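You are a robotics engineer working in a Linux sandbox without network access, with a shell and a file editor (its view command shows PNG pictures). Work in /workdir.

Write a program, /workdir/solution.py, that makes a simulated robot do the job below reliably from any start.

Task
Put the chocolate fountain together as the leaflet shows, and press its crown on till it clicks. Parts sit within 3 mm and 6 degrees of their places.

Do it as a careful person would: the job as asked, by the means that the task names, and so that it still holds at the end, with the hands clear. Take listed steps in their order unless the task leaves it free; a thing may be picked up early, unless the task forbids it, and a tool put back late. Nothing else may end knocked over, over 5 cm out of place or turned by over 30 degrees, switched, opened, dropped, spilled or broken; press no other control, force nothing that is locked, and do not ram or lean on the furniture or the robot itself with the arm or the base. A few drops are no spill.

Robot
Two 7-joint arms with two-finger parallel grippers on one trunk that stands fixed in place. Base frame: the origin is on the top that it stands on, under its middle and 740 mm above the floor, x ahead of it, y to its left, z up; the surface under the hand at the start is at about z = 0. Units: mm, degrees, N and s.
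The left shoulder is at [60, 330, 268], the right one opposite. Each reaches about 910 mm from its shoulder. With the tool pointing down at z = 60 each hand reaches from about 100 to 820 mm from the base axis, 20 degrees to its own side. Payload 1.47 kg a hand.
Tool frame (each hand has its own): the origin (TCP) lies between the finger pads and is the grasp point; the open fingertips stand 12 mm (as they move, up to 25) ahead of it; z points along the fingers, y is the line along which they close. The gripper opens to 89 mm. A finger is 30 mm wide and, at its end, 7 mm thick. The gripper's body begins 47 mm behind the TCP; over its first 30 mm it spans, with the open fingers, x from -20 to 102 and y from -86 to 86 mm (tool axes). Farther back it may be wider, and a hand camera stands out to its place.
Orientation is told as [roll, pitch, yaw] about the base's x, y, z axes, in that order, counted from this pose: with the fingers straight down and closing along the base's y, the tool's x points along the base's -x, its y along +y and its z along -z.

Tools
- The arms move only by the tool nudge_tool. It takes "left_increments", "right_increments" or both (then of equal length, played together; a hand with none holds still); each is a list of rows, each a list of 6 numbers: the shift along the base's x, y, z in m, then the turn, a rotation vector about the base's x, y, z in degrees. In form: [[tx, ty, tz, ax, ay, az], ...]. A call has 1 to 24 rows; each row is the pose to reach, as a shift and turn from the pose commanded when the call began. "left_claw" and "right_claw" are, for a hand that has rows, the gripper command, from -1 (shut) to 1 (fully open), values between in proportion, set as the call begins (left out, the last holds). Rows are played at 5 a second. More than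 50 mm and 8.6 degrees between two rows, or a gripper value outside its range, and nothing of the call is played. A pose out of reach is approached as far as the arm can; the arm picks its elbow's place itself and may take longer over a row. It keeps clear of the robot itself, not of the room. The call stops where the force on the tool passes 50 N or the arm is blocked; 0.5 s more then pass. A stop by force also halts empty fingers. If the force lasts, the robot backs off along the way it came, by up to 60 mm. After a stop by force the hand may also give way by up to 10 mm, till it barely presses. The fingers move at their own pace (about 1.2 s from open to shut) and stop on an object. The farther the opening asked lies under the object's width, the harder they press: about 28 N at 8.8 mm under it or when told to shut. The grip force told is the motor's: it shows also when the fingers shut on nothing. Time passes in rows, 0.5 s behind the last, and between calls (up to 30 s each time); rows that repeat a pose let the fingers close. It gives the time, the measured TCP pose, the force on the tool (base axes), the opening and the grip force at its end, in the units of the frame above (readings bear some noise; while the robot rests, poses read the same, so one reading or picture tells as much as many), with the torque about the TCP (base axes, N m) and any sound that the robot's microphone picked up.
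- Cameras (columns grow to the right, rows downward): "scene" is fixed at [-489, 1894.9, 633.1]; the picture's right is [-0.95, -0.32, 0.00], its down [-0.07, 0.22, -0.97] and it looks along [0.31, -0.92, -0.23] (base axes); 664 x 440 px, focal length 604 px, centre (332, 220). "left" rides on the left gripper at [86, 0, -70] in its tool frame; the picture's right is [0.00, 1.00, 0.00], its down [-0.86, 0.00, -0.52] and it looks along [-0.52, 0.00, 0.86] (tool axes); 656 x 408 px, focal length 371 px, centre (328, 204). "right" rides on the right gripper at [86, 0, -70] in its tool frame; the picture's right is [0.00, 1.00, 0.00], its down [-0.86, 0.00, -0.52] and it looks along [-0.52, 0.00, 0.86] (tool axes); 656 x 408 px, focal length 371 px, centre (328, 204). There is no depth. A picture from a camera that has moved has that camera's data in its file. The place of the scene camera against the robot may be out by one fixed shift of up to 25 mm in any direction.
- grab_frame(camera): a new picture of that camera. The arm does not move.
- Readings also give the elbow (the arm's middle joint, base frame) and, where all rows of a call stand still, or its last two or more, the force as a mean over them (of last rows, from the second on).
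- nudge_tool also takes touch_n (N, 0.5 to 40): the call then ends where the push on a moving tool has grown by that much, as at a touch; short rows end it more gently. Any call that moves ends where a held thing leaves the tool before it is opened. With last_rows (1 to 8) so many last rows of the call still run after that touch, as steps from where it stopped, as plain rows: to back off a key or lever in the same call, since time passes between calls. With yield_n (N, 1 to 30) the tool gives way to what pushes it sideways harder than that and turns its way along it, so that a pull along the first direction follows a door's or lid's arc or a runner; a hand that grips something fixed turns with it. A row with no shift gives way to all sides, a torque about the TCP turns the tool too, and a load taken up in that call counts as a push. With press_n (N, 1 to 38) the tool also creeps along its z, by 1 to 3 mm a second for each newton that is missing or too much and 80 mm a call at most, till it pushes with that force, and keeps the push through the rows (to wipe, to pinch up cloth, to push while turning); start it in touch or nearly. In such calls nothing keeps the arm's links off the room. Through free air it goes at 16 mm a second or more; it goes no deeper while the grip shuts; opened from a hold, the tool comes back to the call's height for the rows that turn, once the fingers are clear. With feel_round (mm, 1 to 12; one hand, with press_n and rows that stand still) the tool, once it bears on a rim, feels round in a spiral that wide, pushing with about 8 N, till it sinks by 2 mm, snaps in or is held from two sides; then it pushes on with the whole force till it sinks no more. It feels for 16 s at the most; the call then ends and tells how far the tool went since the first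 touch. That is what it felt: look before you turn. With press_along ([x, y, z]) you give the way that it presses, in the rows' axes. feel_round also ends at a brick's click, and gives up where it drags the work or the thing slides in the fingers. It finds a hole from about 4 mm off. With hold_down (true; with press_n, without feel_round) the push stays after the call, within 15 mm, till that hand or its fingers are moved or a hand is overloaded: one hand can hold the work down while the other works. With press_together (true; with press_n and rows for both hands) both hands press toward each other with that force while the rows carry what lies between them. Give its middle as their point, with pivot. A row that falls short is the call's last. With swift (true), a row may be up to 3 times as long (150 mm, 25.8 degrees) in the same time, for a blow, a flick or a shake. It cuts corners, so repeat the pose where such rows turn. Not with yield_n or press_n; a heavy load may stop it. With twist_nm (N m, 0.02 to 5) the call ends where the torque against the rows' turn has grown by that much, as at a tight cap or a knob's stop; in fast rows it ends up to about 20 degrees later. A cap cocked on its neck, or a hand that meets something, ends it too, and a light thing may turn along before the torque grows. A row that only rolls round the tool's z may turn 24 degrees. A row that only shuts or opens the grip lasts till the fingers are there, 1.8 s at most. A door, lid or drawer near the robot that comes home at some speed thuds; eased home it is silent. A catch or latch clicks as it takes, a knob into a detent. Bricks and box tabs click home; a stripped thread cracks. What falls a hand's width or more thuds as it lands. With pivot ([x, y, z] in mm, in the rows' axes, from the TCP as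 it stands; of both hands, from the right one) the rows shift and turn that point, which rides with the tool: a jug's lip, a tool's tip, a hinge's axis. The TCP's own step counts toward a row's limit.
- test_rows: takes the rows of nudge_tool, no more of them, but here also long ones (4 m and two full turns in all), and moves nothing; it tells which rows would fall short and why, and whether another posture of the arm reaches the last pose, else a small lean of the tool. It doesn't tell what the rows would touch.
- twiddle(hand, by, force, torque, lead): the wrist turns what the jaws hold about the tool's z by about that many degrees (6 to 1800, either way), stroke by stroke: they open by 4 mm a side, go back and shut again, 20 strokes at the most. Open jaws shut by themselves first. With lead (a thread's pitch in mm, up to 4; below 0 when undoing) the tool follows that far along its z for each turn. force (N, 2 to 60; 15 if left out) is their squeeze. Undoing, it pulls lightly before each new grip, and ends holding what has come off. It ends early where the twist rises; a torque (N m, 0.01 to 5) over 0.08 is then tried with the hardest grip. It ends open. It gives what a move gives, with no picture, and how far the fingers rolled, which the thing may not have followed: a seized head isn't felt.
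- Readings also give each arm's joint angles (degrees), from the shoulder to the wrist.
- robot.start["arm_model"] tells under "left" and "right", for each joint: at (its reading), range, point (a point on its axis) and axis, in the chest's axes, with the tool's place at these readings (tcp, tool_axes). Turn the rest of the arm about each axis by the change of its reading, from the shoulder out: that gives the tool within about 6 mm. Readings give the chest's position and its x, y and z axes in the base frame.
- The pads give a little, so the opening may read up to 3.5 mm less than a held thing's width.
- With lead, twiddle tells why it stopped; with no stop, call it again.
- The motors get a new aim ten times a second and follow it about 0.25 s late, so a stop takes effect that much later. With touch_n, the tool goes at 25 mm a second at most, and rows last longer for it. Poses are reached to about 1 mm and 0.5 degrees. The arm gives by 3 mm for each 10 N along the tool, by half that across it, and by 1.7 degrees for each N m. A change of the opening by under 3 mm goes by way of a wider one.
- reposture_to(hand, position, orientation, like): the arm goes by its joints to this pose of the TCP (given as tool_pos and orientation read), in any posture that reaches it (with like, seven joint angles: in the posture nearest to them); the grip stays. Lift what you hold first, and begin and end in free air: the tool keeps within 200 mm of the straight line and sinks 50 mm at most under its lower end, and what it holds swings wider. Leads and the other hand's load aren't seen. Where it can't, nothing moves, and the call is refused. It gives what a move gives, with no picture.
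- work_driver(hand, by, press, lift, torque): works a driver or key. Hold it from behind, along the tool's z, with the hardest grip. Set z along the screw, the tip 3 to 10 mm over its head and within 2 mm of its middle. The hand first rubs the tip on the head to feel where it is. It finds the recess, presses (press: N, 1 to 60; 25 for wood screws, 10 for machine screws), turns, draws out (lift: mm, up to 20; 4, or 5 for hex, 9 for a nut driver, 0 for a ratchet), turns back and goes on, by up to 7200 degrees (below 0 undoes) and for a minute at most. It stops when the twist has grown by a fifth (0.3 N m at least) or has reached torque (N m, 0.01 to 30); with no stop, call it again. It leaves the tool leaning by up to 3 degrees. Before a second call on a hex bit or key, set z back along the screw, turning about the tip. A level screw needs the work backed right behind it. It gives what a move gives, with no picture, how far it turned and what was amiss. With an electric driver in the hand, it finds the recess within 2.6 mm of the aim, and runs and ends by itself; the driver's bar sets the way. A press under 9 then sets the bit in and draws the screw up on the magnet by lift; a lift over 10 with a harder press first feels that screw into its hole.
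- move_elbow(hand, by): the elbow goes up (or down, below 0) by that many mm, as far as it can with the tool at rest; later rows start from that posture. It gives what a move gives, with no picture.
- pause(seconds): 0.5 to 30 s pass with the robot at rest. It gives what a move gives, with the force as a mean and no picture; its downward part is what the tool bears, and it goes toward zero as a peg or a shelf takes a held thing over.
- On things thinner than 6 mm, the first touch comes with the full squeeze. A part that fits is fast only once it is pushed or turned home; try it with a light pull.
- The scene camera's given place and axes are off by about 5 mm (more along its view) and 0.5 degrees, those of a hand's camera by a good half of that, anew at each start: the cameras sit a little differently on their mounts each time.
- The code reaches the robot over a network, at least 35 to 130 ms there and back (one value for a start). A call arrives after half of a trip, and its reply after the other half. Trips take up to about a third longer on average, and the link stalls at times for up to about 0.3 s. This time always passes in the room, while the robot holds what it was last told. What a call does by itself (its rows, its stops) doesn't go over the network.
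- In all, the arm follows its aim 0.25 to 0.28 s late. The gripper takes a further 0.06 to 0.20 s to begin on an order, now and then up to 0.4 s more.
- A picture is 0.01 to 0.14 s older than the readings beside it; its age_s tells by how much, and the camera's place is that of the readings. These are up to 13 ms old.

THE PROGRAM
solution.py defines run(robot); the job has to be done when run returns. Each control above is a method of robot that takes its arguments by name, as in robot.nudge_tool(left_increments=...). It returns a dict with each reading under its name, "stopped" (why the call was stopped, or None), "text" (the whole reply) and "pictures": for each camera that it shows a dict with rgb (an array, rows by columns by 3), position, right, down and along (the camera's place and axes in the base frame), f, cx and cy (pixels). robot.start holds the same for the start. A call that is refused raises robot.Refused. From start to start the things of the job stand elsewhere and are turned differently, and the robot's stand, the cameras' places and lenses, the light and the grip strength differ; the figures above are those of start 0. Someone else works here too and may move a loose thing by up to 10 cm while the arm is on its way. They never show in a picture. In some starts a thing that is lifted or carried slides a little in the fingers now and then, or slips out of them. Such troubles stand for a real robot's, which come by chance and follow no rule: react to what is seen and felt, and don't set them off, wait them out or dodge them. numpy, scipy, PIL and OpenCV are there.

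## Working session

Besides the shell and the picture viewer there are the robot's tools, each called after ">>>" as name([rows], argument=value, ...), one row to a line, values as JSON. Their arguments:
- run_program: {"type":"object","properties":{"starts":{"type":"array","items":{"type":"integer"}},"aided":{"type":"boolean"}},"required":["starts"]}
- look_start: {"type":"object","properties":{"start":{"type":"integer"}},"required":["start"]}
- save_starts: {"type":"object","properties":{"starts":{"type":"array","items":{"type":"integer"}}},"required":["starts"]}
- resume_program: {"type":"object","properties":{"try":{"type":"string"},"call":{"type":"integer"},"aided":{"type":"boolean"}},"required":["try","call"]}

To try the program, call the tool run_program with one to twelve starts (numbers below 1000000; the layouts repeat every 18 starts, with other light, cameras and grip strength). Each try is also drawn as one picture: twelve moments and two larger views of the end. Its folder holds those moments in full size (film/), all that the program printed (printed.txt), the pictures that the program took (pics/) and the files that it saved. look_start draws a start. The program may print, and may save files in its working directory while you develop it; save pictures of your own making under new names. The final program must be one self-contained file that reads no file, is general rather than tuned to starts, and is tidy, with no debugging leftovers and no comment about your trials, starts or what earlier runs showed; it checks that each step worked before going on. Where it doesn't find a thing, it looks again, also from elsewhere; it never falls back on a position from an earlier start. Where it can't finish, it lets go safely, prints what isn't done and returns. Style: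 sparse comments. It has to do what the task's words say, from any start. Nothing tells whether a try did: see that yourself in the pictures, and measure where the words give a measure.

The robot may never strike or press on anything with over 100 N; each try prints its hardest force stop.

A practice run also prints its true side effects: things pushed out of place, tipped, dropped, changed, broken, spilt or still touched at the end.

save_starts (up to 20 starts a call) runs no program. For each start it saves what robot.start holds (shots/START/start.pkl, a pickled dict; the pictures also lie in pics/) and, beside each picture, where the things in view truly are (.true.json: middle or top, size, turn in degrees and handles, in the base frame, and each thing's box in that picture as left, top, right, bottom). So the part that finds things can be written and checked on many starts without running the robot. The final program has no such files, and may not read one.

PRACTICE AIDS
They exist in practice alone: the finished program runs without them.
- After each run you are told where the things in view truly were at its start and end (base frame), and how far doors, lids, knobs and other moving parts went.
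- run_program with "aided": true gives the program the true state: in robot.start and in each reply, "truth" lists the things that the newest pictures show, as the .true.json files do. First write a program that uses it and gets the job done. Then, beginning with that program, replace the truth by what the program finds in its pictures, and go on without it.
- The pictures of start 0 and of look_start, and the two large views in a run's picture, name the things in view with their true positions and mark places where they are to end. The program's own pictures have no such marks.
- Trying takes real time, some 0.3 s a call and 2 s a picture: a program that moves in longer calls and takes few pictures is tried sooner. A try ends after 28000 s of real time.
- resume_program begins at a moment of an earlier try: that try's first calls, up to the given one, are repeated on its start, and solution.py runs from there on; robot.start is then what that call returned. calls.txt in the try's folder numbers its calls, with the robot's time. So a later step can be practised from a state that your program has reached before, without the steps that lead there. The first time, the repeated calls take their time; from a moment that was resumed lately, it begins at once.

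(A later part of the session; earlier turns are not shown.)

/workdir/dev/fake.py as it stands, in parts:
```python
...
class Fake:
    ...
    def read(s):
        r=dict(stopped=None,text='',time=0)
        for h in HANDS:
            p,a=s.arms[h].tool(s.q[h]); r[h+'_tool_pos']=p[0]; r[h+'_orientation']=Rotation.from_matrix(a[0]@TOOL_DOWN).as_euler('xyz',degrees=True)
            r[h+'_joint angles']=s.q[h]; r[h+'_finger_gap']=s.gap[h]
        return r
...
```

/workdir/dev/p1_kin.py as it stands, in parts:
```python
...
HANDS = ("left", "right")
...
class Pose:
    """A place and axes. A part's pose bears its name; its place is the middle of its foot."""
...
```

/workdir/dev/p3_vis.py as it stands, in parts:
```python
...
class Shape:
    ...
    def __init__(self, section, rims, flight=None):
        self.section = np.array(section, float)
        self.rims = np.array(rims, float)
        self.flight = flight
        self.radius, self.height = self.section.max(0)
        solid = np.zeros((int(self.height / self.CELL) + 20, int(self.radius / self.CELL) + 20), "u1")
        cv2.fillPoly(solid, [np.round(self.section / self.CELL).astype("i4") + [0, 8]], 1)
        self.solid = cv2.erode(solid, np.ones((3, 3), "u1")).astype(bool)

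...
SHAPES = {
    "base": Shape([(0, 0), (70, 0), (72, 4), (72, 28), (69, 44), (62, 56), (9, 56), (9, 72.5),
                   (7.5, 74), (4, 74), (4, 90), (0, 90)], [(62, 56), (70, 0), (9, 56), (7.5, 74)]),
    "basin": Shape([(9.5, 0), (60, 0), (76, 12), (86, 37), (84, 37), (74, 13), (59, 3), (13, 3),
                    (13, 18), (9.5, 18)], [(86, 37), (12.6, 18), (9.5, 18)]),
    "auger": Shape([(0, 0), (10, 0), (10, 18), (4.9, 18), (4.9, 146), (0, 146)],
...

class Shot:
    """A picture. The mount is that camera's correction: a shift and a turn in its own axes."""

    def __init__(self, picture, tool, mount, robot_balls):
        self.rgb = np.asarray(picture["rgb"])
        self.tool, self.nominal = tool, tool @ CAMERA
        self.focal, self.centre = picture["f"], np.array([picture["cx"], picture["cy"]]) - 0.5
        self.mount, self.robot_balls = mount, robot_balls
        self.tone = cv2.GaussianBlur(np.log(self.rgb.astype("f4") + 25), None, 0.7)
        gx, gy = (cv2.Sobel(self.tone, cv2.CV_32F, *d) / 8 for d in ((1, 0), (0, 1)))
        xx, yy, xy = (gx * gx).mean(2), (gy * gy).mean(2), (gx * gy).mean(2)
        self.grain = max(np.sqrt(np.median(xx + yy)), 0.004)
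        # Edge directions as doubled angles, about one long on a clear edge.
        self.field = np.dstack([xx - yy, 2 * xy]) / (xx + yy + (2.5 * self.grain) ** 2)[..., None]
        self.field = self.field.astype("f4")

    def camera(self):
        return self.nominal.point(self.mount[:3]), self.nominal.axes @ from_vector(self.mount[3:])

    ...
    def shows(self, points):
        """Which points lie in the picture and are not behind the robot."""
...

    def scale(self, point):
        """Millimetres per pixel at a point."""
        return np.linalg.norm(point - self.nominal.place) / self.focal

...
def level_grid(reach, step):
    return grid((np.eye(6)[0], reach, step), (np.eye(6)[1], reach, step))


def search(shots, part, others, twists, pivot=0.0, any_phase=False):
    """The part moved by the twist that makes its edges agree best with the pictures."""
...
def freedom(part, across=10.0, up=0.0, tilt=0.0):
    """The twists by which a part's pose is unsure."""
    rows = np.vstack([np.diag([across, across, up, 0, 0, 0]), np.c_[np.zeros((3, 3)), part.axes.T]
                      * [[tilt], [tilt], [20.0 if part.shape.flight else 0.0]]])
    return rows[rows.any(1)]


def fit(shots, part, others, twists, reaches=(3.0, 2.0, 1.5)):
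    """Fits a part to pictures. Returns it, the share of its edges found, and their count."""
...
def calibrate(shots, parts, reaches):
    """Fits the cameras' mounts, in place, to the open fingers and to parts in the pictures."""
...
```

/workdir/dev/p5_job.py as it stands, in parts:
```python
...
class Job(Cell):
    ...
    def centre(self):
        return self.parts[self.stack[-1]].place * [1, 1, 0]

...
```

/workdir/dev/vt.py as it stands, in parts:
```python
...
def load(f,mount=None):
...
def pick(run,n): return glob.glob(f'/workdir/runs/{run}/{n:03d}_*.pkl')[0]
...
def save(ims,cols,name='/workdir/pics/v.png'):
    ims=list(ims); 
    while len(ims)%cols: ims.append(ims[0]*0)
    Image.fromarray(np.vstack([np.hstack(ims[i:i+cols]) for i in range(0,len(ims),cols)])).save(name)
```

```bash
cd /workdir && cat dev/fake.py dev/vt.py dev/t12.py dev/t13.py dev/sum.py; ls runs; ls runs/012_start3 | head -30; ls shots/0 shots/0/*; cat shots/0/pics/*left.true.json | head -60
```

```text
import pickle,json,sys,time,glob
for f in sorted(glob.glob('/workdir/dev/p[0-9]*.py')): exec(open(f).read())
np.set_printoptions(precision=1,suppress=True,linewidth=200)
class Fake:
    class Refused(Exception): pass
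    def __init__(s,n):
        s.start=pickle.load(open(f'/workdir/shots/{n}/start.pkl','rb')); s.arms={h:Arm(h,s.start) for h in HANDS}
        s.q={h:np.array(s.start[h+'_joint angles']) for h in HANDS}; s.gap={h:89. for h in HANDS}; s.n=0; s.job=None
    def read(s):
        r=dict(stopped=None,text='',time=0)
        for h in HANDS:
            p,a=s.arms[h].tool(s.q[h]); r[h+'_tool_pos']=p[0]; r[h+'_orientation']=Rotation.from_matrix(a[0]@TOOL_DOWN).as_euler('xyz',degrees=True)
            r[h+'_joint angles']=s.q[h]; r[h+'_finger_gap']=s.gap[h]
        return r
    def reposture_to(s,hand,like,**k): s.q[hand]=np.array(like); s.n+=1; return s.read()
    def pause(s,**k): return s.read()
    def nudge_tool(s,**k):
        for h in HANDS:
            if h+'_claw' in k: s.gap[h]=(k[h+'_claw']+1)*44.5 or s.width
            if h+'_increments' in k:
                r=np.array(k[h+'_increments'][-1]); p,a=s.arms[h].tool(s.q[h])
                q=s.arms[h].follow(s.q[h],p[0]+r[:3]*1000,from_vector(r[3:])@a[0],6)[0,-1]
                if s.arms[h].slack(q)<2: print('  !! limit',h,q)
                else: s.q[h]=q
        return s.read()
def layout(n):
    T={}
    for c in ('scene','left','right'):
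        for t in json.load(open(f'/workdir/shots/{n}/pics/000_{c}.true.json'))['things']: T[t['name']]=t
    P={}
    for m in SHAPES:
        for k,t in T.items():
            if m in k and 'tray' not in k: P[m]=Pose([*t['centre'][:2],t['foot_top_z'][0]],None,m)
    P.setdefault('column',Pose([160,380,0],None,'column'))
    return P
class J(Job):
    def look(s,h): return None
    def watch(s,h,n,*a): return None
    def learn(s,*a): pass
    def spot(s,shots,p,r): return p
    def check_load(s,*a): pass
    def aim(s,h): pass
    def engage(s,h,w): s.swivel(h,55);s.swivel(h,55)
    def survey(s):
        for hand, x, y, yaws in SURVEY: s.go(hand, viewpoints(np.array([x, y, 0.0]), [440], [-31], yaws))
        s.parts=s.P
    def take(s,n):
        s.robot.width=GRIPS[n].width; h=super().take(n); s.log.append(f'{n[:4]}:{h[0]}'); return h
    def travel(s,h,Q,c):
        n=s.robot.n; super().travel(h,Q,c)
        if s.robot.n-n>1: s.log.append(f'via{s.robot.n-n-1}')
    def arrive(s,h,Q,c,p=None):
        if p is not None and len(c): s.log.append(f'{c.min():.1f}')
        super().arrive(h,Q,c,p)
    def park(s,h,*a): s.log.append('P'+h[0]); super().park(h,*a)
def trial(n,seed):
    r=Fake(n); j=J(r); j.P=layout(n); j.log=[]; t0=time.time()
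    if seed:
        g=np.random.default_rng(seed*100+n)
        for m in ['base',g.choice([k for k in j.P if k not in('auger','base')])]:
            for _ in range(200):
                a=g.random()*6.28; p=j.P[m].moved(np.array([np.cos(a),np.sin(a),0])*g.uniform(50,100)); R=SHAPES[m].radius+(14 if m=='base' else 0)
                obs=[(q.place[:2],q.shape.radius) for k,q in j.P.items() if k!=m]+[((0,0),75),((60,330),70),((60,-330),70)]
                if all(np.linalg.norm(p.place[:2]-c)>R+rr+3 for c,rr in obs) and 30<p.place[0]<490-R and p.place[1]>-560: j.P[m]=p; j.log.append(f'{m}{p.place[:2]}'); break
    try: j.assemble(); ok='ok'
    except Trouble as e: ok='FAIL '+str(e)
    print(n,seed,ok,f'{time.time()-t0:.0f}s moves {r.n}',' '.join(j.log),flush=True)
if __name__=='__main__':
    for n in eval(sys.argv[1]): trial(n,int(sys.argv[2]))
import pickle,glob,sys,time
for _f in sorted(glob.glob('/workdir/dev/p[0-9]*.py')): exec(open(_f).read())
from PIL import Image
np.set_printoptions(precision=2,suppress=True,linewidth=200)
_START=pickle.load(open('/workdir/shots/0/start.pkl','rb'))
class _R:
    def __init__(s): s.start=_START
def load(f,mount=None):
    d=pickle.load(open(f,'rb')); r=_R(); c=Cell(r); c.reading=d['read']; h=d['cam']
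    c.mounts[h]=d['mount'] if mount is None else mount
    r.grab_frame=lambda camera:{'pictures':{camera:d}}
    s=c.look(h); s.d=d; s.cell=c; s.hand=h; s.file=f
    s.things={n:Pose(p,a,n) for n,p,a in d['things']}
    s.truth={n:Pose(np.array(t['centre'])-UP*SHAPES[n].height/2,None,n) for n in SHAPES for k,t in d['truth'].items() if n in k and 'tray' not in k}
    s.raw={n:t for n in SHAPES for k,t in d['truth'].items() if n in k and 'tray' not in k}
    return s
def pick(run,n): return glob.glob(f'/workdir/runs/{run}/{n:03d}_*.pkl')[0]
def draw(s,parts,k=2,others=(),gain=1.0):
    im=cv2.resize((255*(s.rgb/255.)**gain).astype('u1'),None,fx=k,fy=k,interpolation=cv2.INTER_CUBIC)
    for p,col in parts:
        pts,_=s.outline(p,others)
        for u in s.project(p.point(pts)): cv2.circle(im,tuple(np.round(((u+.5)*k-.5)*8).astype(int)),8,col,-1,cv2.LINE_AA,3)
    return im
def save(ims,cols,name='/workdir/pics/v.png'):
    ims=list(ims); 
    while len(ims)%cols: ims.append(ims[0]*0)
    Image.fromarray(np.vstack([np.hstack(ims[i:i+cols]) for i in range(0,len(ims),cols)])).save(name)
exec(open('/workdir/dev/vt.py').read())
M=pickle.load(open('/workdir/dev/mounts.pkl','rb')); E=[]; OUT={}
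for run in sorted({k[0] for k in M}):
    m={h:np.zeros(6) for h in HANDS}; S=[load(pick(run,n)) for n in (1,2,3,4)]
    for s in S: s.mount=m[s.hand]
    t0=time.time(); calibrate(S,[],(16,10,5,3,2))
    parts=[search(S,p,[],level_grid(6,1.5),any_phase=True) for n,p in S[-1].truth.items()]
    parts=calibrate(S,parts,(4,3,2,1.5))
    for h in HANDS: print(run,h,m[h],m[h]-M[run,h]); E.append(m[h]-M[run,h]); OUT[run,h]=m[h]
    print('   %.1fs'%(time.time()-t0),*[(p.place-S[-1].truth[p.name].place).round(1) for p in parts])
print(np.mean(E,0),np.std(E,0)); pickle.dump(OUT,open('/workdir/dev/mounts2.pkl','wb'))
exec(open('/workdir/dev/vt.py').read())
M=pickle.load(open('/workdir/dev/mounts2.pkl','rb'))
def gather(name,runs=None,tags=('watch','take'),maxd=330):
    out=[]
    for run in runs or sorted({k[0] for k in M}):
        last=None
        for f in sorted(glob.glob(f'/workdir/runs/{run}/*.pkl'))[:110]:
            if f.split('_')[-1][:-4] not in tags: continue
            d=pickle.load(open(f,'rb'))
            if not any(name in k and 'tray' not in k for k in d['fresh']) or name in d['held']: continue
            s=load(f,M[run,d['cam']]); p=s.truth[name]
            if last is not None and np.linalg.norm(last-s.tool.place)<1: continue
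            if s.raw[name]['tilt']>0 or np.linalg.norm(p.middle-s.camera()[0])>maxd or not s.shows(p.at(p.shape.height)[None])[0]: continue
            last=s.tool.place; s.run=run; out.append(s)
    return out
def amap(name,S,r0,r1,z0,z1,st=0.25):
    R,Z=np.meshgrid(np.arange(r0,r1,st),np.arange(z0,z1,st)); tot=np.zeros(R.shape); cnt=np.zeros(R.shape)
    for s in S:
        p=s.truth[name]; eye=p.local(s.camera()[0])
        for a in np.linspace(0,2*np.pi,48,endpoint=False):
            P=np.stack([R*np.cos(a),R*np.sin(a),Z],-1).reshape(-1,3); W=p.point(P)
            ok=s.shows(W[::50]).mean()>0.9
            if not ok: continue
            n=s.normals(p,P,np.array([-np.sin(a),np.cos(a),0])); uv=s.project(W)
            g=np.sqrt(((sample(s.tone,uv+.5*n)-sample(s.tone,uv-.5*n))**2).mean(1))
            tot+=np.sqrt(g).reshape(R.shape); cnt+=1
    m=tot/cnt; m=(m-m.min())/(m.max()-m.min())
    k=6; im=cv2.applyColorMap((cv2.resize(m[::-1],None,fx=k,fy=k)*255).astype('u1'),cv2.COLORMAP_VIRIDIS)[...,::-1].copy()
    px=lambda r,z:(int((r-r0)/st*k+k/2),int(im.shape[0]-(z-z0)/st*k-k/2))
    for r in range(int(r0),int(r1)+1): cv2.line(im,px(r,z0),px(r,z0+.3),(255,255,255)); cv2.putText(im,str(r),px(r-.3,z0+.4),0,.33,(255,255,255))
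    for z in range(int(z0),int(z1)+1): cv2.line(im,px(r0,z),px(r0+.3,z),(255,255,255)); cv2.putText(im,str(z),px(r0+.3,z-.1),0,.33,(255,255,255))
    cv2.polylines(im,[np.array([px(*q) for q in SHAPES[name].section])],True,(255,255,255))
    for q in SHAPES[name].rims: cv2.circle(im,px(*q),4,(255,0,0),1)
    cv2.putText(im,name,(150,20),0,.5,(255,255,255))
    return im
if __name__=='__main__':
    S=gather('basin'); B=gather('base'); print(len(S),len(B))
    save([amap('basin',S,76,92,28,42),amap('basin',S,4,20,9,23),amap('base',B,56,72,48,62),amap('base',B,0,16,64,78),amap('base',B,0,16,80,94),amap('base',B,0,16,50,64)],3)
import sys,re,glob
for d in sys.argv[1:]:
    L=open(d+'/printed.txt').read().split('\n'); out=[]
    for l in L:
        s=l.strip()
        if re.match(r'(~|nud|rep|mount|AID|\(|\[\d+\] )',s):
            m=re.match(r'\[(\d+)\] (add|aim|hunt|park|set_down|press_crown|inspect_base)\((.*?)[,)]',s)
            if m and m[2]!='park': out.append({'add':f'\n  {m[1]}s {m[3]}:','aim':'a'}.get(m[2],m[2]))
            if 'heard' in s: out.append('['+s[s.index('heard'):][:40]+']')
            m=re.search(r'stopped[^|]*',s)
            if m and 'TOUCH' not in m[0] and 'torque grew' not in m[0]: out.append('['+m[0][:150]+']')
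            if s.startswith('('): out.append(s)
        elif s: out.append('<<'+s[:170]+'>>')
    print(d,' '.join(out))
002_start1
003_start1
004_start7
005_start10
006_start10
007_start2
008_start2
009_start2
010_start2
011_start2
012_start0
012_start1
012_start13
012_start3
012_start4
012_start5
001_survey.pkl
002_survey.pkl
003_survey.pkl
004_survey.pkl
005_watch.pkl
006_watch.pkl
007_watch.pkl
008_watch.pkl
009_watch.pkl
010_watch.pkl
011_watch.pkl
012_watch.pkl
013_watch.pkl
014_take.pkl
015_take.pkl
016_aim.pkl
017_aim.pkl
018_aim.pkl
019_aim.pkl
020_add.pkl
021_watch.pkl
022_watch.pkl
023_watch.pkl
024_watch.pkl
025_take.pkl
026_take.pkl
027_aim.pkl
028_add.pkl
029_watch.pkl
030_watch.pkl
shots/0/start.pkl

shots/0:
pics
start.pkl

shots/0/pics:
000_left.json
000_left.png
000_left.true.json
000_right.json
000_right.png
000_right.true.json
000_scene.json
000_scene.png
000_scene.true.json
{"time_s": 0.0, "things": [{"name": "fountain base", "centre": [275.0, -73.0, 45.0], "size": [144.0, 144.0, 90.0], "yaw": -136.0, "tilt": 0, "foot_top_z": [0.0, 90.0]}, {"name": "fountain basin", "centre": [385.0, 190.0, 23.0], "size": [172.0, 172.0, 37.0], "yaw": 90.0, "tilt": 0, "foot_top_z": [4.0, 41.0], "box": [462, 0, 656, 106]}, {"name": "auger", "centre": [253.0, 110.0, 81.0], "size": [24.0, 24.0, 146.0], "yaw": 90.0, "tilt": 0, "foot_top_z": [8.0, 154.0]}, {"name": "fountain column", "centre": [168.0, 302.0, 73.0], "size": [52.0, 52.0, 146.0], "yaw": -125.0, "tilt": 0, "foot_top_z": [0.0, 146.0]}, {"name": "large tier", "centre": [403.0, -320.0, 23.0], "size": [128.0, 128.0, 38.0], "yaw": 90.0, "tilt": 0, "foot_top_z": [4.0, 42.0], "box": [0, 0, 45, 95]}, {"name": "medium tier", "centre": [277.0, -417.0, 23.0], "size": [104.0, 104.0, 38.0], "yaw": 90.0, "tilt": 0, "foot_top_z":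 [4.0, 42.0]}, {"name": "small tier", "centre": [76.0, -130.0, 19.0], "size": [82.0, 82.0, 38.0], "yaw": 7.0, "tilt": 0, "foot_top_z": [0.0, 38.0]}, {"name": "fountain crown", "centre": [248.0, -533.0, 14.0], "size": [54.0, 54.0, 28.0], "yaw": 54.0, "tilt": 0, "foot_top_z": [0.0, 28.0]}, {"name": "fountain leaflet", "centre": [610.0, -97.0, 133.0], "size": [420.0, 193.0, 265.0], "yaw": -88.0, "tilt": 0, "foot_top_z": [0.0, 265.0], "box": [0, 132, 488, 408]}, {"name": "orange t-shirt", "centre": [618.0, -503.0, 36.0], "corners": [[527.0, -454.0, 20.0], [606.0, -614.0, 12.0], [703.0, -551.0, 11.0], [619.0, -409.0, 13.0]], "top_z": 126.0}, {"name": "tier tray", "centre": [345.0, -365.0, 6.0], "size": [260.0, 280.0, 12.0], "yaw": -90.0, "tilt": 0, "foot_top_z": [0.0, 12.0], "box": [0, 0, 89, 115]}, {"name": "basin tray", "centre": [345.0, 185.0, 12.0], "size": [260.0, 280.0, 23.0], "yaw": -90.0, "tilt": 0, "foot_top_z": [0.0, 23.0], "box": [387, 0, 656, 112]}, {"name": "green t-shirt", "centre": [612.0, 317.0, 32.0], "corners": [[520.0, 343.0, 2.0], [608.0, 229.0, 3.0], [701.0, 264.0, 21.0], [609.0, 430.0, 4.0]], "top_z": 112.0, "box": [515, 143, 656, 301]}]}
```

View /workdir/start0/pics/000_scene.png

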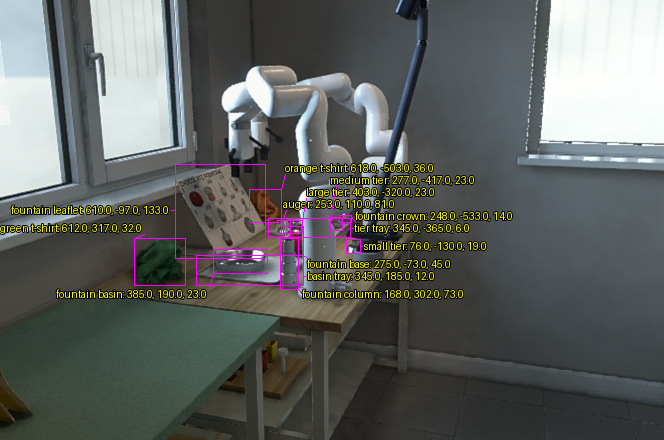

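```bash
cd /workdir && cat > dev/t15.py <<'E'
exec(open('/workdir/dev/vt.py').read())
run=sys.argv[1]
S=[load(pick(run,n)) for n in (1,2,3,4)]
save([s.rgb for s in S],2)
E
python dev/t15.py 012_start4; cp pics/v.png pics/v1.png; python dev/t15.py 012_start13
```

```text
(no output)
```

View /workdir/pics/v1.png

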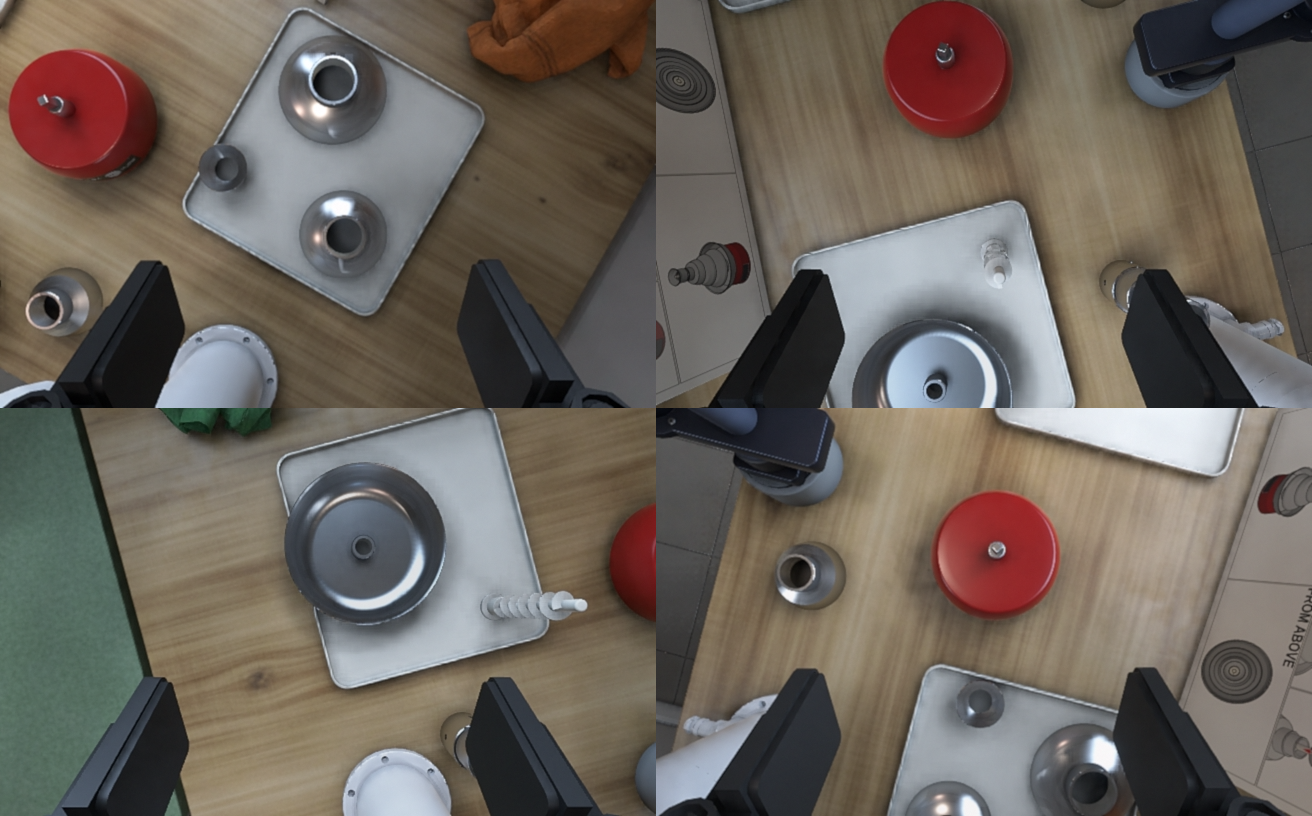

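View /workdir/pics/v.png

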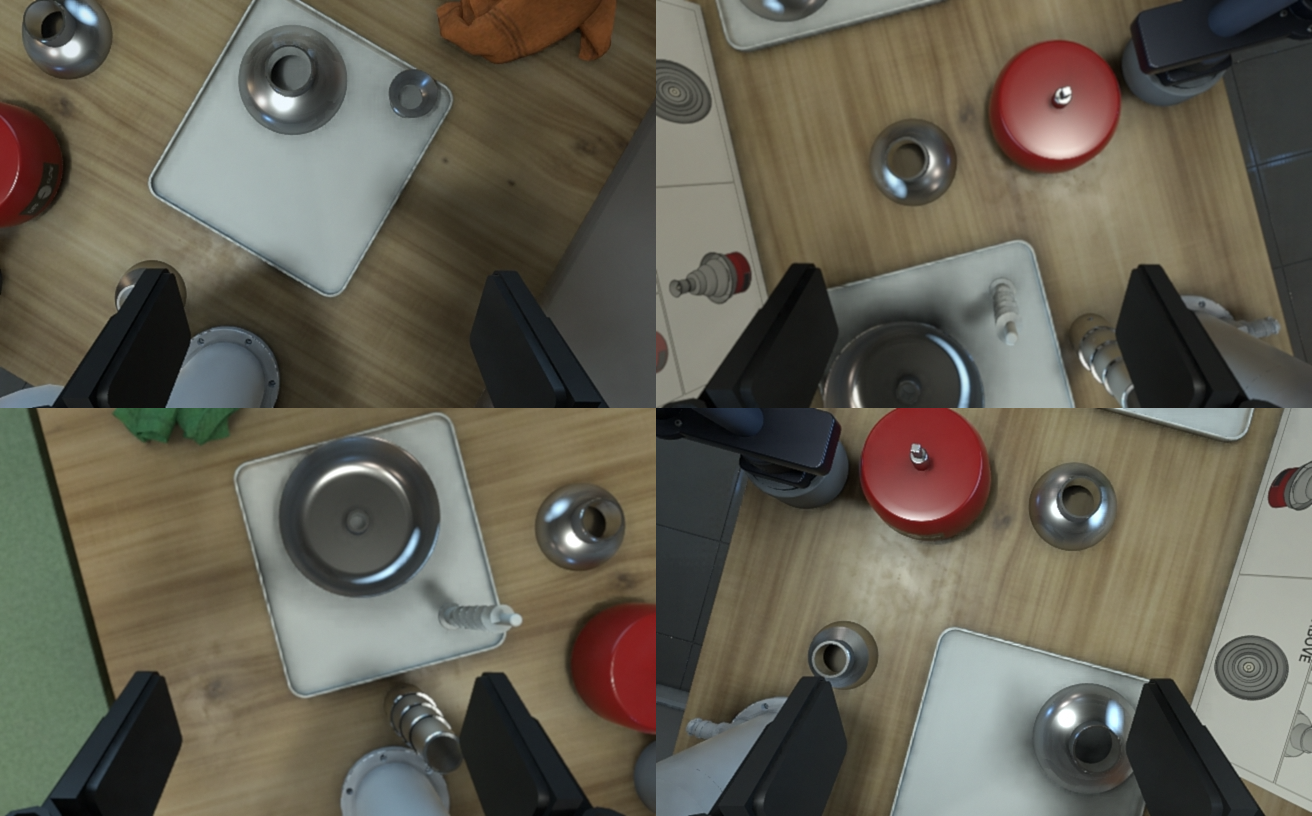

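```bash
cd /workdir && python - <<'E'
import re
s=open('dev/p3_vis.py').read()
old=s[s.index('        self.tone = cv2.GaussianBlur'):s.index('    def camera(self):')]
new='''        self.tone = cv2.GaussianBlur(np.log(self.rgb.astype("f4") + 25), None, 0.7)
        self.field, self.grain = edge_field(self.tone)

'''
s=s.replace(old,new)
s=s.replace('''class Shot:
''','''def edge_field(tone, grain=None):
    """Edge directions as doubled angles, about one long on a clear edge, and the picture's grain."""
    gx, gy = (cv2.Sobel(tone, cv2.CV_32F, *d, scale=1 / 8) for d in ((1, 0), (0, 1)))
    xx, yy, xy = (cv2.transform(g, np.full((1, 3), 1 / 3)) for g in (gx * gx, gy * gy, gx * gy))
    grain = grain or max(float(np.sqrt(np.median(xx + yy))), 0.004)
    return np.dstack([xx - yy, 2 * xy]) / (xx + yy + (2.5 * grain) ** 2)[..., None], grain


class Shot:
''')
open('dev/p3_vis.py','w').write(s)
E
cat > dev/p35_find.py <<'E'


# ----------------------------------------------------------------- finding

# The bench as a map: its corner, its cell and its size in cells along x and y.
MAP_CORNER, MAP_CELL, MAP_SIZE = np.array([-60.0, -690.0]), 1.5, (420, 920)


def plan_view(shot, height):
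    """The picture's edge field on the map at a height, and where the picture tells anything."""
    eye, axes = shot.camera()
    lens = np.array([[shot.focal, 0, shot.centre[0]], [0, shot.focal, shot.centre[1]], [0, 0, 1]])
    warp = lens @ axes.T @ np.c_[np.eye(3, 2) * MAP_CELL, np.r_[MAP_CORNER, height] - eye]
    flags = cv2.INTER_LINEAR | cv2.WARP_INVERSE_MAP
    tone = cv2.warpPerspective(shot.tone, warp, MAP_SIZE, flags=flags, borderMode=cv2.BORDER_REPLICATE)
    seen = cv2.warpPerspective(shot.open_view(), warp, MAP_SIZE, flags=flags)
    return np.dstack([edge_field(tone, shot.grain)[0] * seen[..., None], seen])


def likely_places(shots, name, count):
    """The places on the bench where the pictures show most of a standing part's rims."""
    shape = SHAPES[name]
    rims = list(shape.rims) + [(shape.flight[0], z) for z in range(30, 125, 13) if shape.flight]
    total = np.zeros((3,) + MAP_SIZE[::-1], "f4")
    for r, z in rims:
        view = sum(plan_view(shot, z + shape.stand) for shot in shots)
        span = np.arange(-int(r / MAP_CELL) - 3, int(r / MAP_CELL) + 4) * MAP_CELL
        offset = span + 1j * span[:, None]
        ring = np.exp(-((np.abs(offset) - r) / 1.8) ** 2)
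        doubled = ring * np.exp(2j * np.angle(offset))
        for k, kernel in enumerate((doubled.real, doubled.imag, ring)):
            total[k] += cv2.filter2D(view[..., k], -1, kernel / np.sqrt(r), borderType=cv2.BORDER_CONSTANT)
    full = sum(2 * np.pi * np.sqrt(r) for r, _ in rims) * 1.8 * np.sqrt(np.pi) / MAP_CELL ** 2
    merit = (total[0] + total[1]) / (total[2] + 0.5 * full)
    rows, cols = np.nonzero(merit == cv2.dilate(merit, np.ones((13, 13))))
    best = np.argsort(-merit[rows, cols])[:count]
    return [(Pose((*(MAP_CORNER + MAP_CELL * np.array([cols[i], rows[i]])), shape.stand), None, name),merit[rows[i],cols[i]])
            for i in best]
E
mv dev/p35_find.py dev/p3b_find.py; mv dev/p3_vis.py dev/p3a_vis.py
python - <<'E'
s=open('/workdir/dev/p3a_vis.py').read()
s=s.replace('''    def scale(self, point):''','''    def open_view(self):
        """A mask of the pixels that show the bench's plane and not the robot."""
        if self.mask is None:
            rows, cols = self.rgb.shape[:2]
            eye, axes = self.camera()
            uv = np.mgrid[:rows:4, :cols:4][::-1].reshape(2, -1).T + 1.5
            rays = np.c_[(uv - self.centre) / self.focal, np.ones(len(uv))] @ axes.T
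            seen = self.shows(eye + rays * eye[2] / np.maximum(-rays[:, 2:], 0.3)) & (rays[:, 2] < -0.3)
            self.mask = cv2.resize(seen.reshape(-1, (cols + 3) // 4).astype("f4"), (cols, rows))
        return self.mask

    def scale(self, point):''')
s=s.replace('''        self.field, self.grain = edge_field(self.tone)
''','''        self.field, self.grain = edge_field(self.tone)
        self.mask = None
''')
s=s.replace('''        self.flight = flight
''','''        self.flight = flight
        self.stand = 8.0 if flight else 2.0
''')
open('/workdir/dev/p3a_vis.py','w').write(s)
E
cat > dev/t16.py <<'E'
exec(open('/workdir/dev/vt.py').read())
for run in sys.argv[1:]:
    m={h:np.zeros(6) for h in HANDS}; S=[load(f) for f in sorted(glob.glob(f'/workdir/runs/{run}/*_survey.pkl'))]
    for s in S: s.mount=m[s.hand]
    calibrate(S,[],(16,10,5,3,2)); T=S[-1].truth; print(run)
    for n in SHAPES:
        t0=time.time(); C=likely_places(S,n,6); t1=time.time(); out=[]
        for c,mer in C:
            c2=search(S,c,[],level_grid(4,1.5),any_phase=True)
            p,share,cnt=fit(S,c2,[],freedom(c,up=2.0))
            e=np.linalg.norm((p.place-T[n].place)[:2]) if n in T else 999
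            near=[k for k in T if k!=n and np.linalg.norm((p.place-T[k].place)[:2])<T[k].shape.radius]
            out.append(('*' if e<6 else near[0][:3]+':' if near else '')+f'{mer:.2f}/{share:.2f}/{cnt}')
        print(f'  {n:12s} {t1-t0:.1f}s {time.time()-t1:.1f}s',*out)
E
OMP_NUM_THREADS=1 python dev/t16.py 012_start{0,1,3,4,5,13} 011_start2
```

```text
012_start0
  base         0.5s 0.2s *0.49/0.44/385 bas:0.27/0.23/272 bas:0.25/0.15/287 lar:0.21/0.15/163 lar:0.20/0.18/166 lar:0.18/0.14/168
  basin        0.3s 0.1s *0.38/0.43/304 med:0.23/0.12/173 cro:0.20/0.21/88 lar:0.20/0.13/208 lar:0.19/0.09/238 bas:0.19/0.11/433
  auger        1.0s 0.8s med:0.24/0.29/103 lar:0.17/0.19/111 med:0.16/0.16/104 *0.14/0.31/227 bas:0.14/0.11/324 lar:0.13/0.16/142
  column       0.5s 0.2s *0.20/0.36/290 med:0.16/0.25/195 lar:0.16/0.20/259 sma:0.16/0.20/316 0.15/0.27/121 0.15/0.15/166
  large tier   0.4s 0.2s *0.43/0.63/209 med:0.25/0.19/176 0.25/0.67/47 bas:0.25/0.21/363 sma:0.24/0.16/311 0.21/0.56/57
  medium tier  0.4s 0.1s *0.38/0.60/149 sma:0.29/0.25/259 lar:0.27/0.31/173 0.21/0.18/221 bas:0.19/0.16/304 0.19/0.23/153
  small tier   0.5s 0.1s *0.52/0.57/297 med:0.23/0.22/170 med:0.23/0.29/170 0.19/0.21/190 cro:0.18/0.20/124 0.17/0.21/124
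  crown        0.3s 0.1s sma:0.31/0.25/123 *0.31/0.58/46 lar:0.30/0.35/68 med:0.29/0.31/54 lar:0.27/0.22/100 0.24/0.20/58
012_start1
  base         0.4s 0.2s *0.48/0.44/422 bas:0.34/0.29/160 0.21/0.13/44 0.21/0.17/54 lar:0.20/0.16/255 sma:0.19/0.13/292
  basin        0.3s 0.1s *0.48/0.61/206 0.22/0.32/86 med:0.20/0.12/266 lar:0.20/0.16/302 0.19/0.22/79 0.18/0.19/185
  auger        0.9s 0.8s bas:0.20/0.27/109 med:0.19/0.16/182 sma:0.19/0.21/227 0.14/0.14/92 bas:0.14/0.20/87 0.13/0.18/92
  column       0.6s 0.2s med:0.26/0.27/323 bas:0.19/0.19/243 sma:0.18/0.21/405 bas:0.18/0.22/160 0.17/0.23/225 *0.16/0.48/136
  large tier   0.4s 0.1s *0.47/0.47/368 med:0.34/0.24/348 0.32/0.28/260 bas:0.29/0.32/236 0.27/0.66/54 sma:0.26/0.23/393
  medium tier  0.4s 0.1s *0.56/0.62/291 0.31/0.28/220 sma:0.30/0.22/330 lar:0.30/0.23/318 0.22/0.55/49 bas:0.18/0.18/211
  small tier   0.5s 0.1s *0.54/0.54/376 med:0.32/0.26/334 0.30/0.28/239 lar:0.19/0.20/367 0.19/0.16/165 0.19/0.31/58
  crown        0.3s 0.1s med:0.38/0.30/115 *0.33/0.56/59 0.29/0.41/123 lar:0.29/0.25/154 sma:0.27/0.29/145 lar:0.23/0.15/161
012_start3
  base         0.5s 0.2s *0.50/0.50/426 bas:0.37/0.28/203 bas:0.29/0.24/228 lar:0.24/0.14/235 0.20/0.13/42 0.19/0.27/62
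  basin        0.3s 0.2s *0.47/0.55/240 lar:0.22/0.11/308 bas:0.22/0.14/460 0.21/0.29/90 0.20/0.21/229 med:0.20/0.13/236
  auger        1.1s 0.8s med:0.33/0.31/116 med:0.25/0.20/145 *0.14/0.36/222 bas:0.13/0.15/176 sma:0.13/0.14/216 med:0.13/0.15/105
  column       0.5s 0.2s med:0.35/0.37/220 *0.20/0.58/96 sma:0.17/0.18/380 0.16/0.53/62 bas:0.16/0.16/294 0.16/0.14/177
  large tier   0.4s 0.1s *0.50/0.54/338 med:0.30/0.23/281 bas:0.29/0.30/299 0.28/0.31/192 sma:0.27/0.23/363 0.26/0.64/53
  medium tier  0.4s 0.1s *0.57/0.71/250 lar:0.32/0.28/283 sma:0.29/0.22/303 0.28/0.34/162 0.22/0.44/48 bas:0.19/0.17/267
  small tier   0.5s 0.1s *0.57/0.63/331 med:0.29/0.24/291 0.26/0.30/177 0.20/0.33/40 lar:0.20/0.19/327 lar:0.20/0.20/310
  crown        0.3s 0.1s med:0.37/0.28/98 *0.32/0.67/59 0.30/0.44/89 sma:0.29/0.29/113 lar:0.28/0.30/119 0.22/0.34/20
012_start4
  base         0.4s 0.2s *0.47/0.40/394 bas:0.40/0.29/177 bas:0.30/0.23/220 lar:0.21/0.22/215 lar:0.21/0.16/189 0.20/0.19/38
  basin        0.3s 0.1s *0.56/0.65/237 lar:0.21/0.17/187 bas:0.21/0.13/413 0.20/0.20/236 lar:0.20/0.13/235 0.20/0.19/240
  auger        1.0s 0.8s med:0.35/0.28/88 med:0.29/0.35/94 0.15/0.31/88 bas:0.14/0.22/149 bas:0.14/0.12/300 0.14/0.29/218
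  column       0.5s 0.2s *0.21/0.44/152 med:0.20/0.21/213 0.18/0.18/233 sma:0.14/0.20/278 0.14/0.30/160 med:0.14/0.16/243
  large tier   0.4s 0.1s *0.50/0.55/292 0.30/0.29/216 0.28/0.76/54 bas:0.27/0.21/290 0.26/0.66/55 0.24/0.15/225
  medium tier  0.4s 0.1s *0.47/0.56/182 lar:0.36/0.28/261 sma:0.29/0.24/225 0.28/0.28/187 bas:0.24/0.18/253 0.22/0.53/46
  small tier   0.5s 0.1s *0.45/0.49/254 0.30/0.34/215 med:0.26/0.26/209 lar:0.25/0.22/302 cro:0.23/0.17/336 cro:0.20/0.17/337
  crown        0.3s 0.1s lar:0.33/0.30/114 0.33/0.44/104 *0.31/0.40/116 med:0.27/0.25/59 0.25/0.24/109 sma:0.24/0.18/118
012_start5
  base         0.4s 0.2s *0.55/0.50/276 bas:0.35/0.28/303 bas:0.32/0.21/287 lar:0.23/0.22/169 0.22/0.26/50 lar:0.22/0.18/163
  basin        0.3s 0.1s *0.50/0.50/314 med:0.22/0.15/177 lar:0.21/0.19/186 bas:0.21/0.11/334 sma:0.20/0.16/261 lar:0.19/0.10/215
  auger        0.9s 0.8s med:0.25/0.19/101 sma:0.25/0.28/154 bas:0.24/0.19/173 sma:0.20/0.23/154 med:0.19/0.19/99 lar:0.19/0.18/102
  column       0.5s 0.2s *0.32/0.51/379 lar:0.20/0.26/207 sma:0.19/0.24/305 med:0.17/0.19/192 lar:0.14/0.16/255 0.13/0.12/138
  large tier   0.4s 0.1s *0.52/0.68/210 bas:0.29/0.24/365 0.27/0.27/242 med:0.26/0.22/175 0.25/0.64/53 sma:0.22/0.20/328
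  medium tier  0.4s 0.1s *0.45/0.68/149 lar:0.39/0.35/174 0.27/0.29/204 sma:0.25/0.20/286 0.20/0.00/11 bas:0.20/0.15/306
  small tier   0.5s 0.1s *0.50/0.53/331 med:0.26/0.25/170 0.24/0.26/237 lar:0.22/0.24/209 lar:0.21/0.18/200 lar:0.18/0.11/275
  crown        0.3s 0.1s *0.38/0.62/59 lar:0.34/0.56/70 med:0.31/0.35/54 lar:0.25/0.14/106 0.25/0.36/119 lar:0.24/0.24/102
012_start13
  base         0.4s 0.2s *0.49/0.34/342 bas:0.37/0.30/188 lar:0.22/0.19/229 lar:0.22/0.16/259 0.19/0.32/55 0.19/0.20/47
  basin        0.3s 0.2s *0.48/0.47/236 0.26/0.20/171 bas:0.22/0.15/347 0.21/0.19/197 bas:0.20/0.18/403 lar:0.19/0.13/306
  auger        1.0s 0.8s *0.13/0.35/226 bas:0.13/0.13/167 bas:0.12/0.17/148 bas:0.12/0.17/104 col:0.11/0.18/220 0.11/0.25/113
  column       0.5s 0.2s *0.17/0.35/301 bas:0.17/0.18/276 0.16/0.29/144 0.15/0.23/126 med:0.15/0.15/520 med:0.15/0.13/527
  large tier   0.4s 0.1s *0.41/0.44/339 0.30/0.28/220 med:0.29/0.18/551 bas:0.28/0.30/279 0.23/0.58/57 0.23/0.51/50
  medium tier  0.4s 0.1s *0.46/0.36/468 lar:0.34/0.31/283 0.27/0.28/186 sma:0.23/0.21/175 cro:0.19/0.19/155 0.19/0.58/27
  small tier   0.5s 0.1s *0.45/0.62/210 0.30/0.33/207 med:0.30/0.20/536 cro:0.25/0.25/161 lar:0.21/0.22/313 0.21/0.21/180
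  crown        0.3s 0.1s 0.36/0.49/105 *0.36/0.69/60 med:0.31/0.23/224 sma:0.29/0.31/59 lar:0.24/0.22/120 0.24/0.27/101
011_start2
  base         0.4s 0.2s *0.55/0.48/415 bas:0.34/0.34/184 bas:0.28/0.26/230 lar:0.22/0.14/238 0.22/0.34/68 lar:0.20/0.15/265
  basin        0.3s 0.2s *0.50/0.56/241 lar:0.21/0.13/310 med:0.21/0.14/241 bas:0.20/0.15/465 bas:0.19/0.13/476 0.18/0.19/210
  auger        1.0s 0.8s med:0.31/0.34/109 med:0.27/0.23/143 cro:0.19/0.19/108 med:0.17/0.17/84 bas:0.14/0.22/152 sma:0.12/0.13/214
  column       0.5s 0.2s med:0.33/0.36/224 *0.27/0.63/188 cro:0.22/0.20/200 sma:0.16/0.15/383 0.16/0.30/146 bas:0.16/0.22/288
  large tier   0.4s 0.1s *0.49/0.50/339 0.29/0.27/243 med:0.29/0.21/298 0.28/0.64/55 cro:0.28/0.19/208 bas:0.27/0.28/293
  medium tier  0.4s 0.1s *0.57/0.62/254 lar:0.35/0.22/290 sma:0.28/0.21/306 0.27/0.27/208 cro:0.25/0.16/174 cro:0.24/0.14/167
  small tier   0.5s 0.1s *0.56/0.56/335 med:0.30/0.23/299 0.27/0.34/222 cro:0.26/0.17/180 0.26/0.28/155 lar:0.20/0.20/320
  crown        0.3s 0.1s *0.39/0.60/54 med:0.35/0.31/102 0.33/0.41/115 lar:0.30/0.26/119 0.29/0.29/57 sma:0.28/0.24/112
```

```bash
cd /workdir && cat > dev/t16.py <<'E'
exec(open('/workdir/dev/vt.py').read())
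for run in sys.argv[1:]:
    m={h:np.zeros(6) for h in HANDS}; S=[load(f) for f in sorted(glob.glob(f'/workdir/runs/{run}/*_survey.pkl'))]
    for s in S: s.mount=m[s.hand]
    calibrate(S,[],(16,10,5,3,2)); T=S[-1].truth; print(run)
    for n in SHAPES:
        t0=time.time(); C=likely_places(S,n,16); t1=time.time(); out=[]
        for c,mer in C:
            near=[k for k in T if k!=n and np.linalg.norm((c.place-T[k].place)[:2])<T[k].shape.radius+c.shape.radius-5]
            if near: continue
            c2=search(S,c,[],level_grid(4,1.5),any_phase=True)
            p,share,cnt=fit(S,c2,[],freedom(c,up=2.0))
            e=np.linalg.norm((p.place-T[n].place)[:2]) if n in T else 999
            if e<6 or share>0.25: out.append(('*' if e<6 else str(p.place[:2].astype(int)))+f'{mer:.2f}/{share:.2f}/{cnt}')
        print(f'  {n:12s}',*out)
E
OMP_NUM_THREADS=1 python dev/t16.py 012_start{0,1,4,13}
```

```text
012_start0
  base         *0.49/0.44/385 [  73 -316]0.17/0.28/67
  basin        *0.38/0.43/304 [137 587]0.14/0.36/33
  auger        *0.14/0.31/227
  column       *0.20/0.36/290 [ 570 -450]0.15/0.27/121
  large tier   *0.43/0.63/209 [  60 -327]0.25/0.67/47 [ 61 326]0.21/0.56/57
  medium tier  *0.38/0.60/149 [  73 -326]0.18/0.54/36 [ 71 335]0.17/0.40/32
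  small tier   *0.52/0.57/297 [ 37 307]0.15/0.41/41 [  79 -313]0.14/0.36/38
  crown        *0.31/0.58/46 [ 551 -208]0.23/0.49/40 [105 325]0.18/0.32/32 [ 25 -22]0.18/0.33/17 [536 337]0.17/0.25/34 [  95 -302]0.17/0.41/31 [554 388]0.17/0.31/31 [  87 -359]0.17/0.35/24
012_start1
  base         *0.48/0.44/422 [  69 -324]0.19/0.30/65 [ 82 334]0.17/0.26/80 [  86 -333]0.16/0.28/68 [  87 -305]0.14/0.31/81
  basin        *0.48/0.61/206 [ 52 323]0.22/0.32/86 [  55 -339]0.18/0.29/67 [  61 -311]0.18/0.29/104
  auger        *0.12/0.39/227
  column       *0.16/0.48/136 [224 517]0.16/0.41/100 [243 471]0.15/0.29/186 [218 533]0.14/0.47/68 [533 -11]0.13/0.26/199
  large tier   *0.47/0.47/368 [536 -14]0.32/0.28/260 [ 58 331]0.27/0.66/54 [  61 -330]0.25/0.49/53 [-12   0]0.16/0.28/91
  medium tier  *0.56/0.62/291 [538 -12]0.31/0.28/220 [0 0]0.22/0.55/49 [  74 -325]0.18/0.40/37 [ 67 323]0.17/0.42/33 [ 74 335]0.17/0.29/42 [  71 -338]0.17/0.39/30
  small tier   *0.54/0.54/376 [543 -12]0.30/0.28/239 [24  3]0.19/0.31/58 [  96 -315]0.17/0.25/66 [ 88 335]0.16/0.26/50 [ 65 304]0.15/0.40/33
  crown        *0.33/0.56/59 [547 -11]0.29/0.41/123 [107 336]0.21/0.29/43 [ 21 -27]0.20/0.47/17 [26 25]0.20/0.36/26 [425 408]0.19/0.26/59 [548 203]0.18/0.28/42 [192 567]0.17/0.47/16
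012_start4
  base         *0.47/0.40/394 [  80 -337]0.19/0.28/79 [  64 -344]0.18/0.32/48 [ 82 335]0.16/0.29/78
  basin        *0.56/0.65/237 [ 52 322]0.19/0.29/87
  auger        [279 350]0.15/0.31/88 [250 152]0.14/0.29/218 *0.14/0.43/213 [ 563 -414]0.13/0.27/60
  column       *0.21/0.44/152 [ 544 -111]0.14/0.30/160 [552 436]0.12/0.38/36 [  82 -301]0.12/0.36/52
  large tier   *0.50/0.55/292 [ 540 -106]0.30/0.29/216 [ 57 329]0.28/0.76/54 [  55 -332]0.26/0.66/55
  medium tier  *0.47/0.56/182 [ 544 -107]0.28/0.28/187 [ 1 -2]0.22/0.53/46 [  59 -321]0.17/0.43/32 [ 62 319]0.17/0.33/34 [  68 -332]0.16/0.47/35
  small tier   *0.45/0.49/254 [ 548 -106]0.30/0.34/215 [  46 -310]0.16/0.39/35 [546 372]0.15/0.28/41
  crown        [ 549 -115]0.33/0.44/104 *0.31/0.40/116 [554 439]0.24/0.38/32 [529 374]0.22/0.38/38 [  83 -363]0.18/0.29/26
012_start13
  base         *0.49/0.34/342 [  64 -342]0.19/0.32/55 [  77 -330]0.16/0.31/71 [ 81 336]0.13/0.31/78 [554 444]0.13/0.27/43
  basin        *0.48/0.47/236 [  52 -349]0.17/0.28/67
  auger        *0.13/0.35/226
  column       *0.17/0.35/301 [546 -94]0.16/0.29/144
  large tier   *0.41/0.44/339 [539 -97]0.30/0.28/220 [ 54 327]0.23/0.58/57 [  54 -338]0.23/0.51/50
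  medium tier  *0.46/0.36/468 [544 -94]0.27/0.28/186 [-1 -2]0.19/0.58/27 [  65 -325]0.17/0.47/37 [  65 -335]0.16/0.46/32
  small tier   *0.45/0.62/210 [548 -95]0.30/0.33/207 [ 51 303]0.16/0.35/44
  crown        [548 -99]0.36/0.49/105 *0.36/0.69/60 [555 110]0.24/0.27/101 [562 117]0.22/0.26/94 [ 12 -30]0.20/0.58/14 [  85 -302]0.19/0.48/21 [ 99 344]0.19/0.38/27 [193 573]0.19/0.58/13
```

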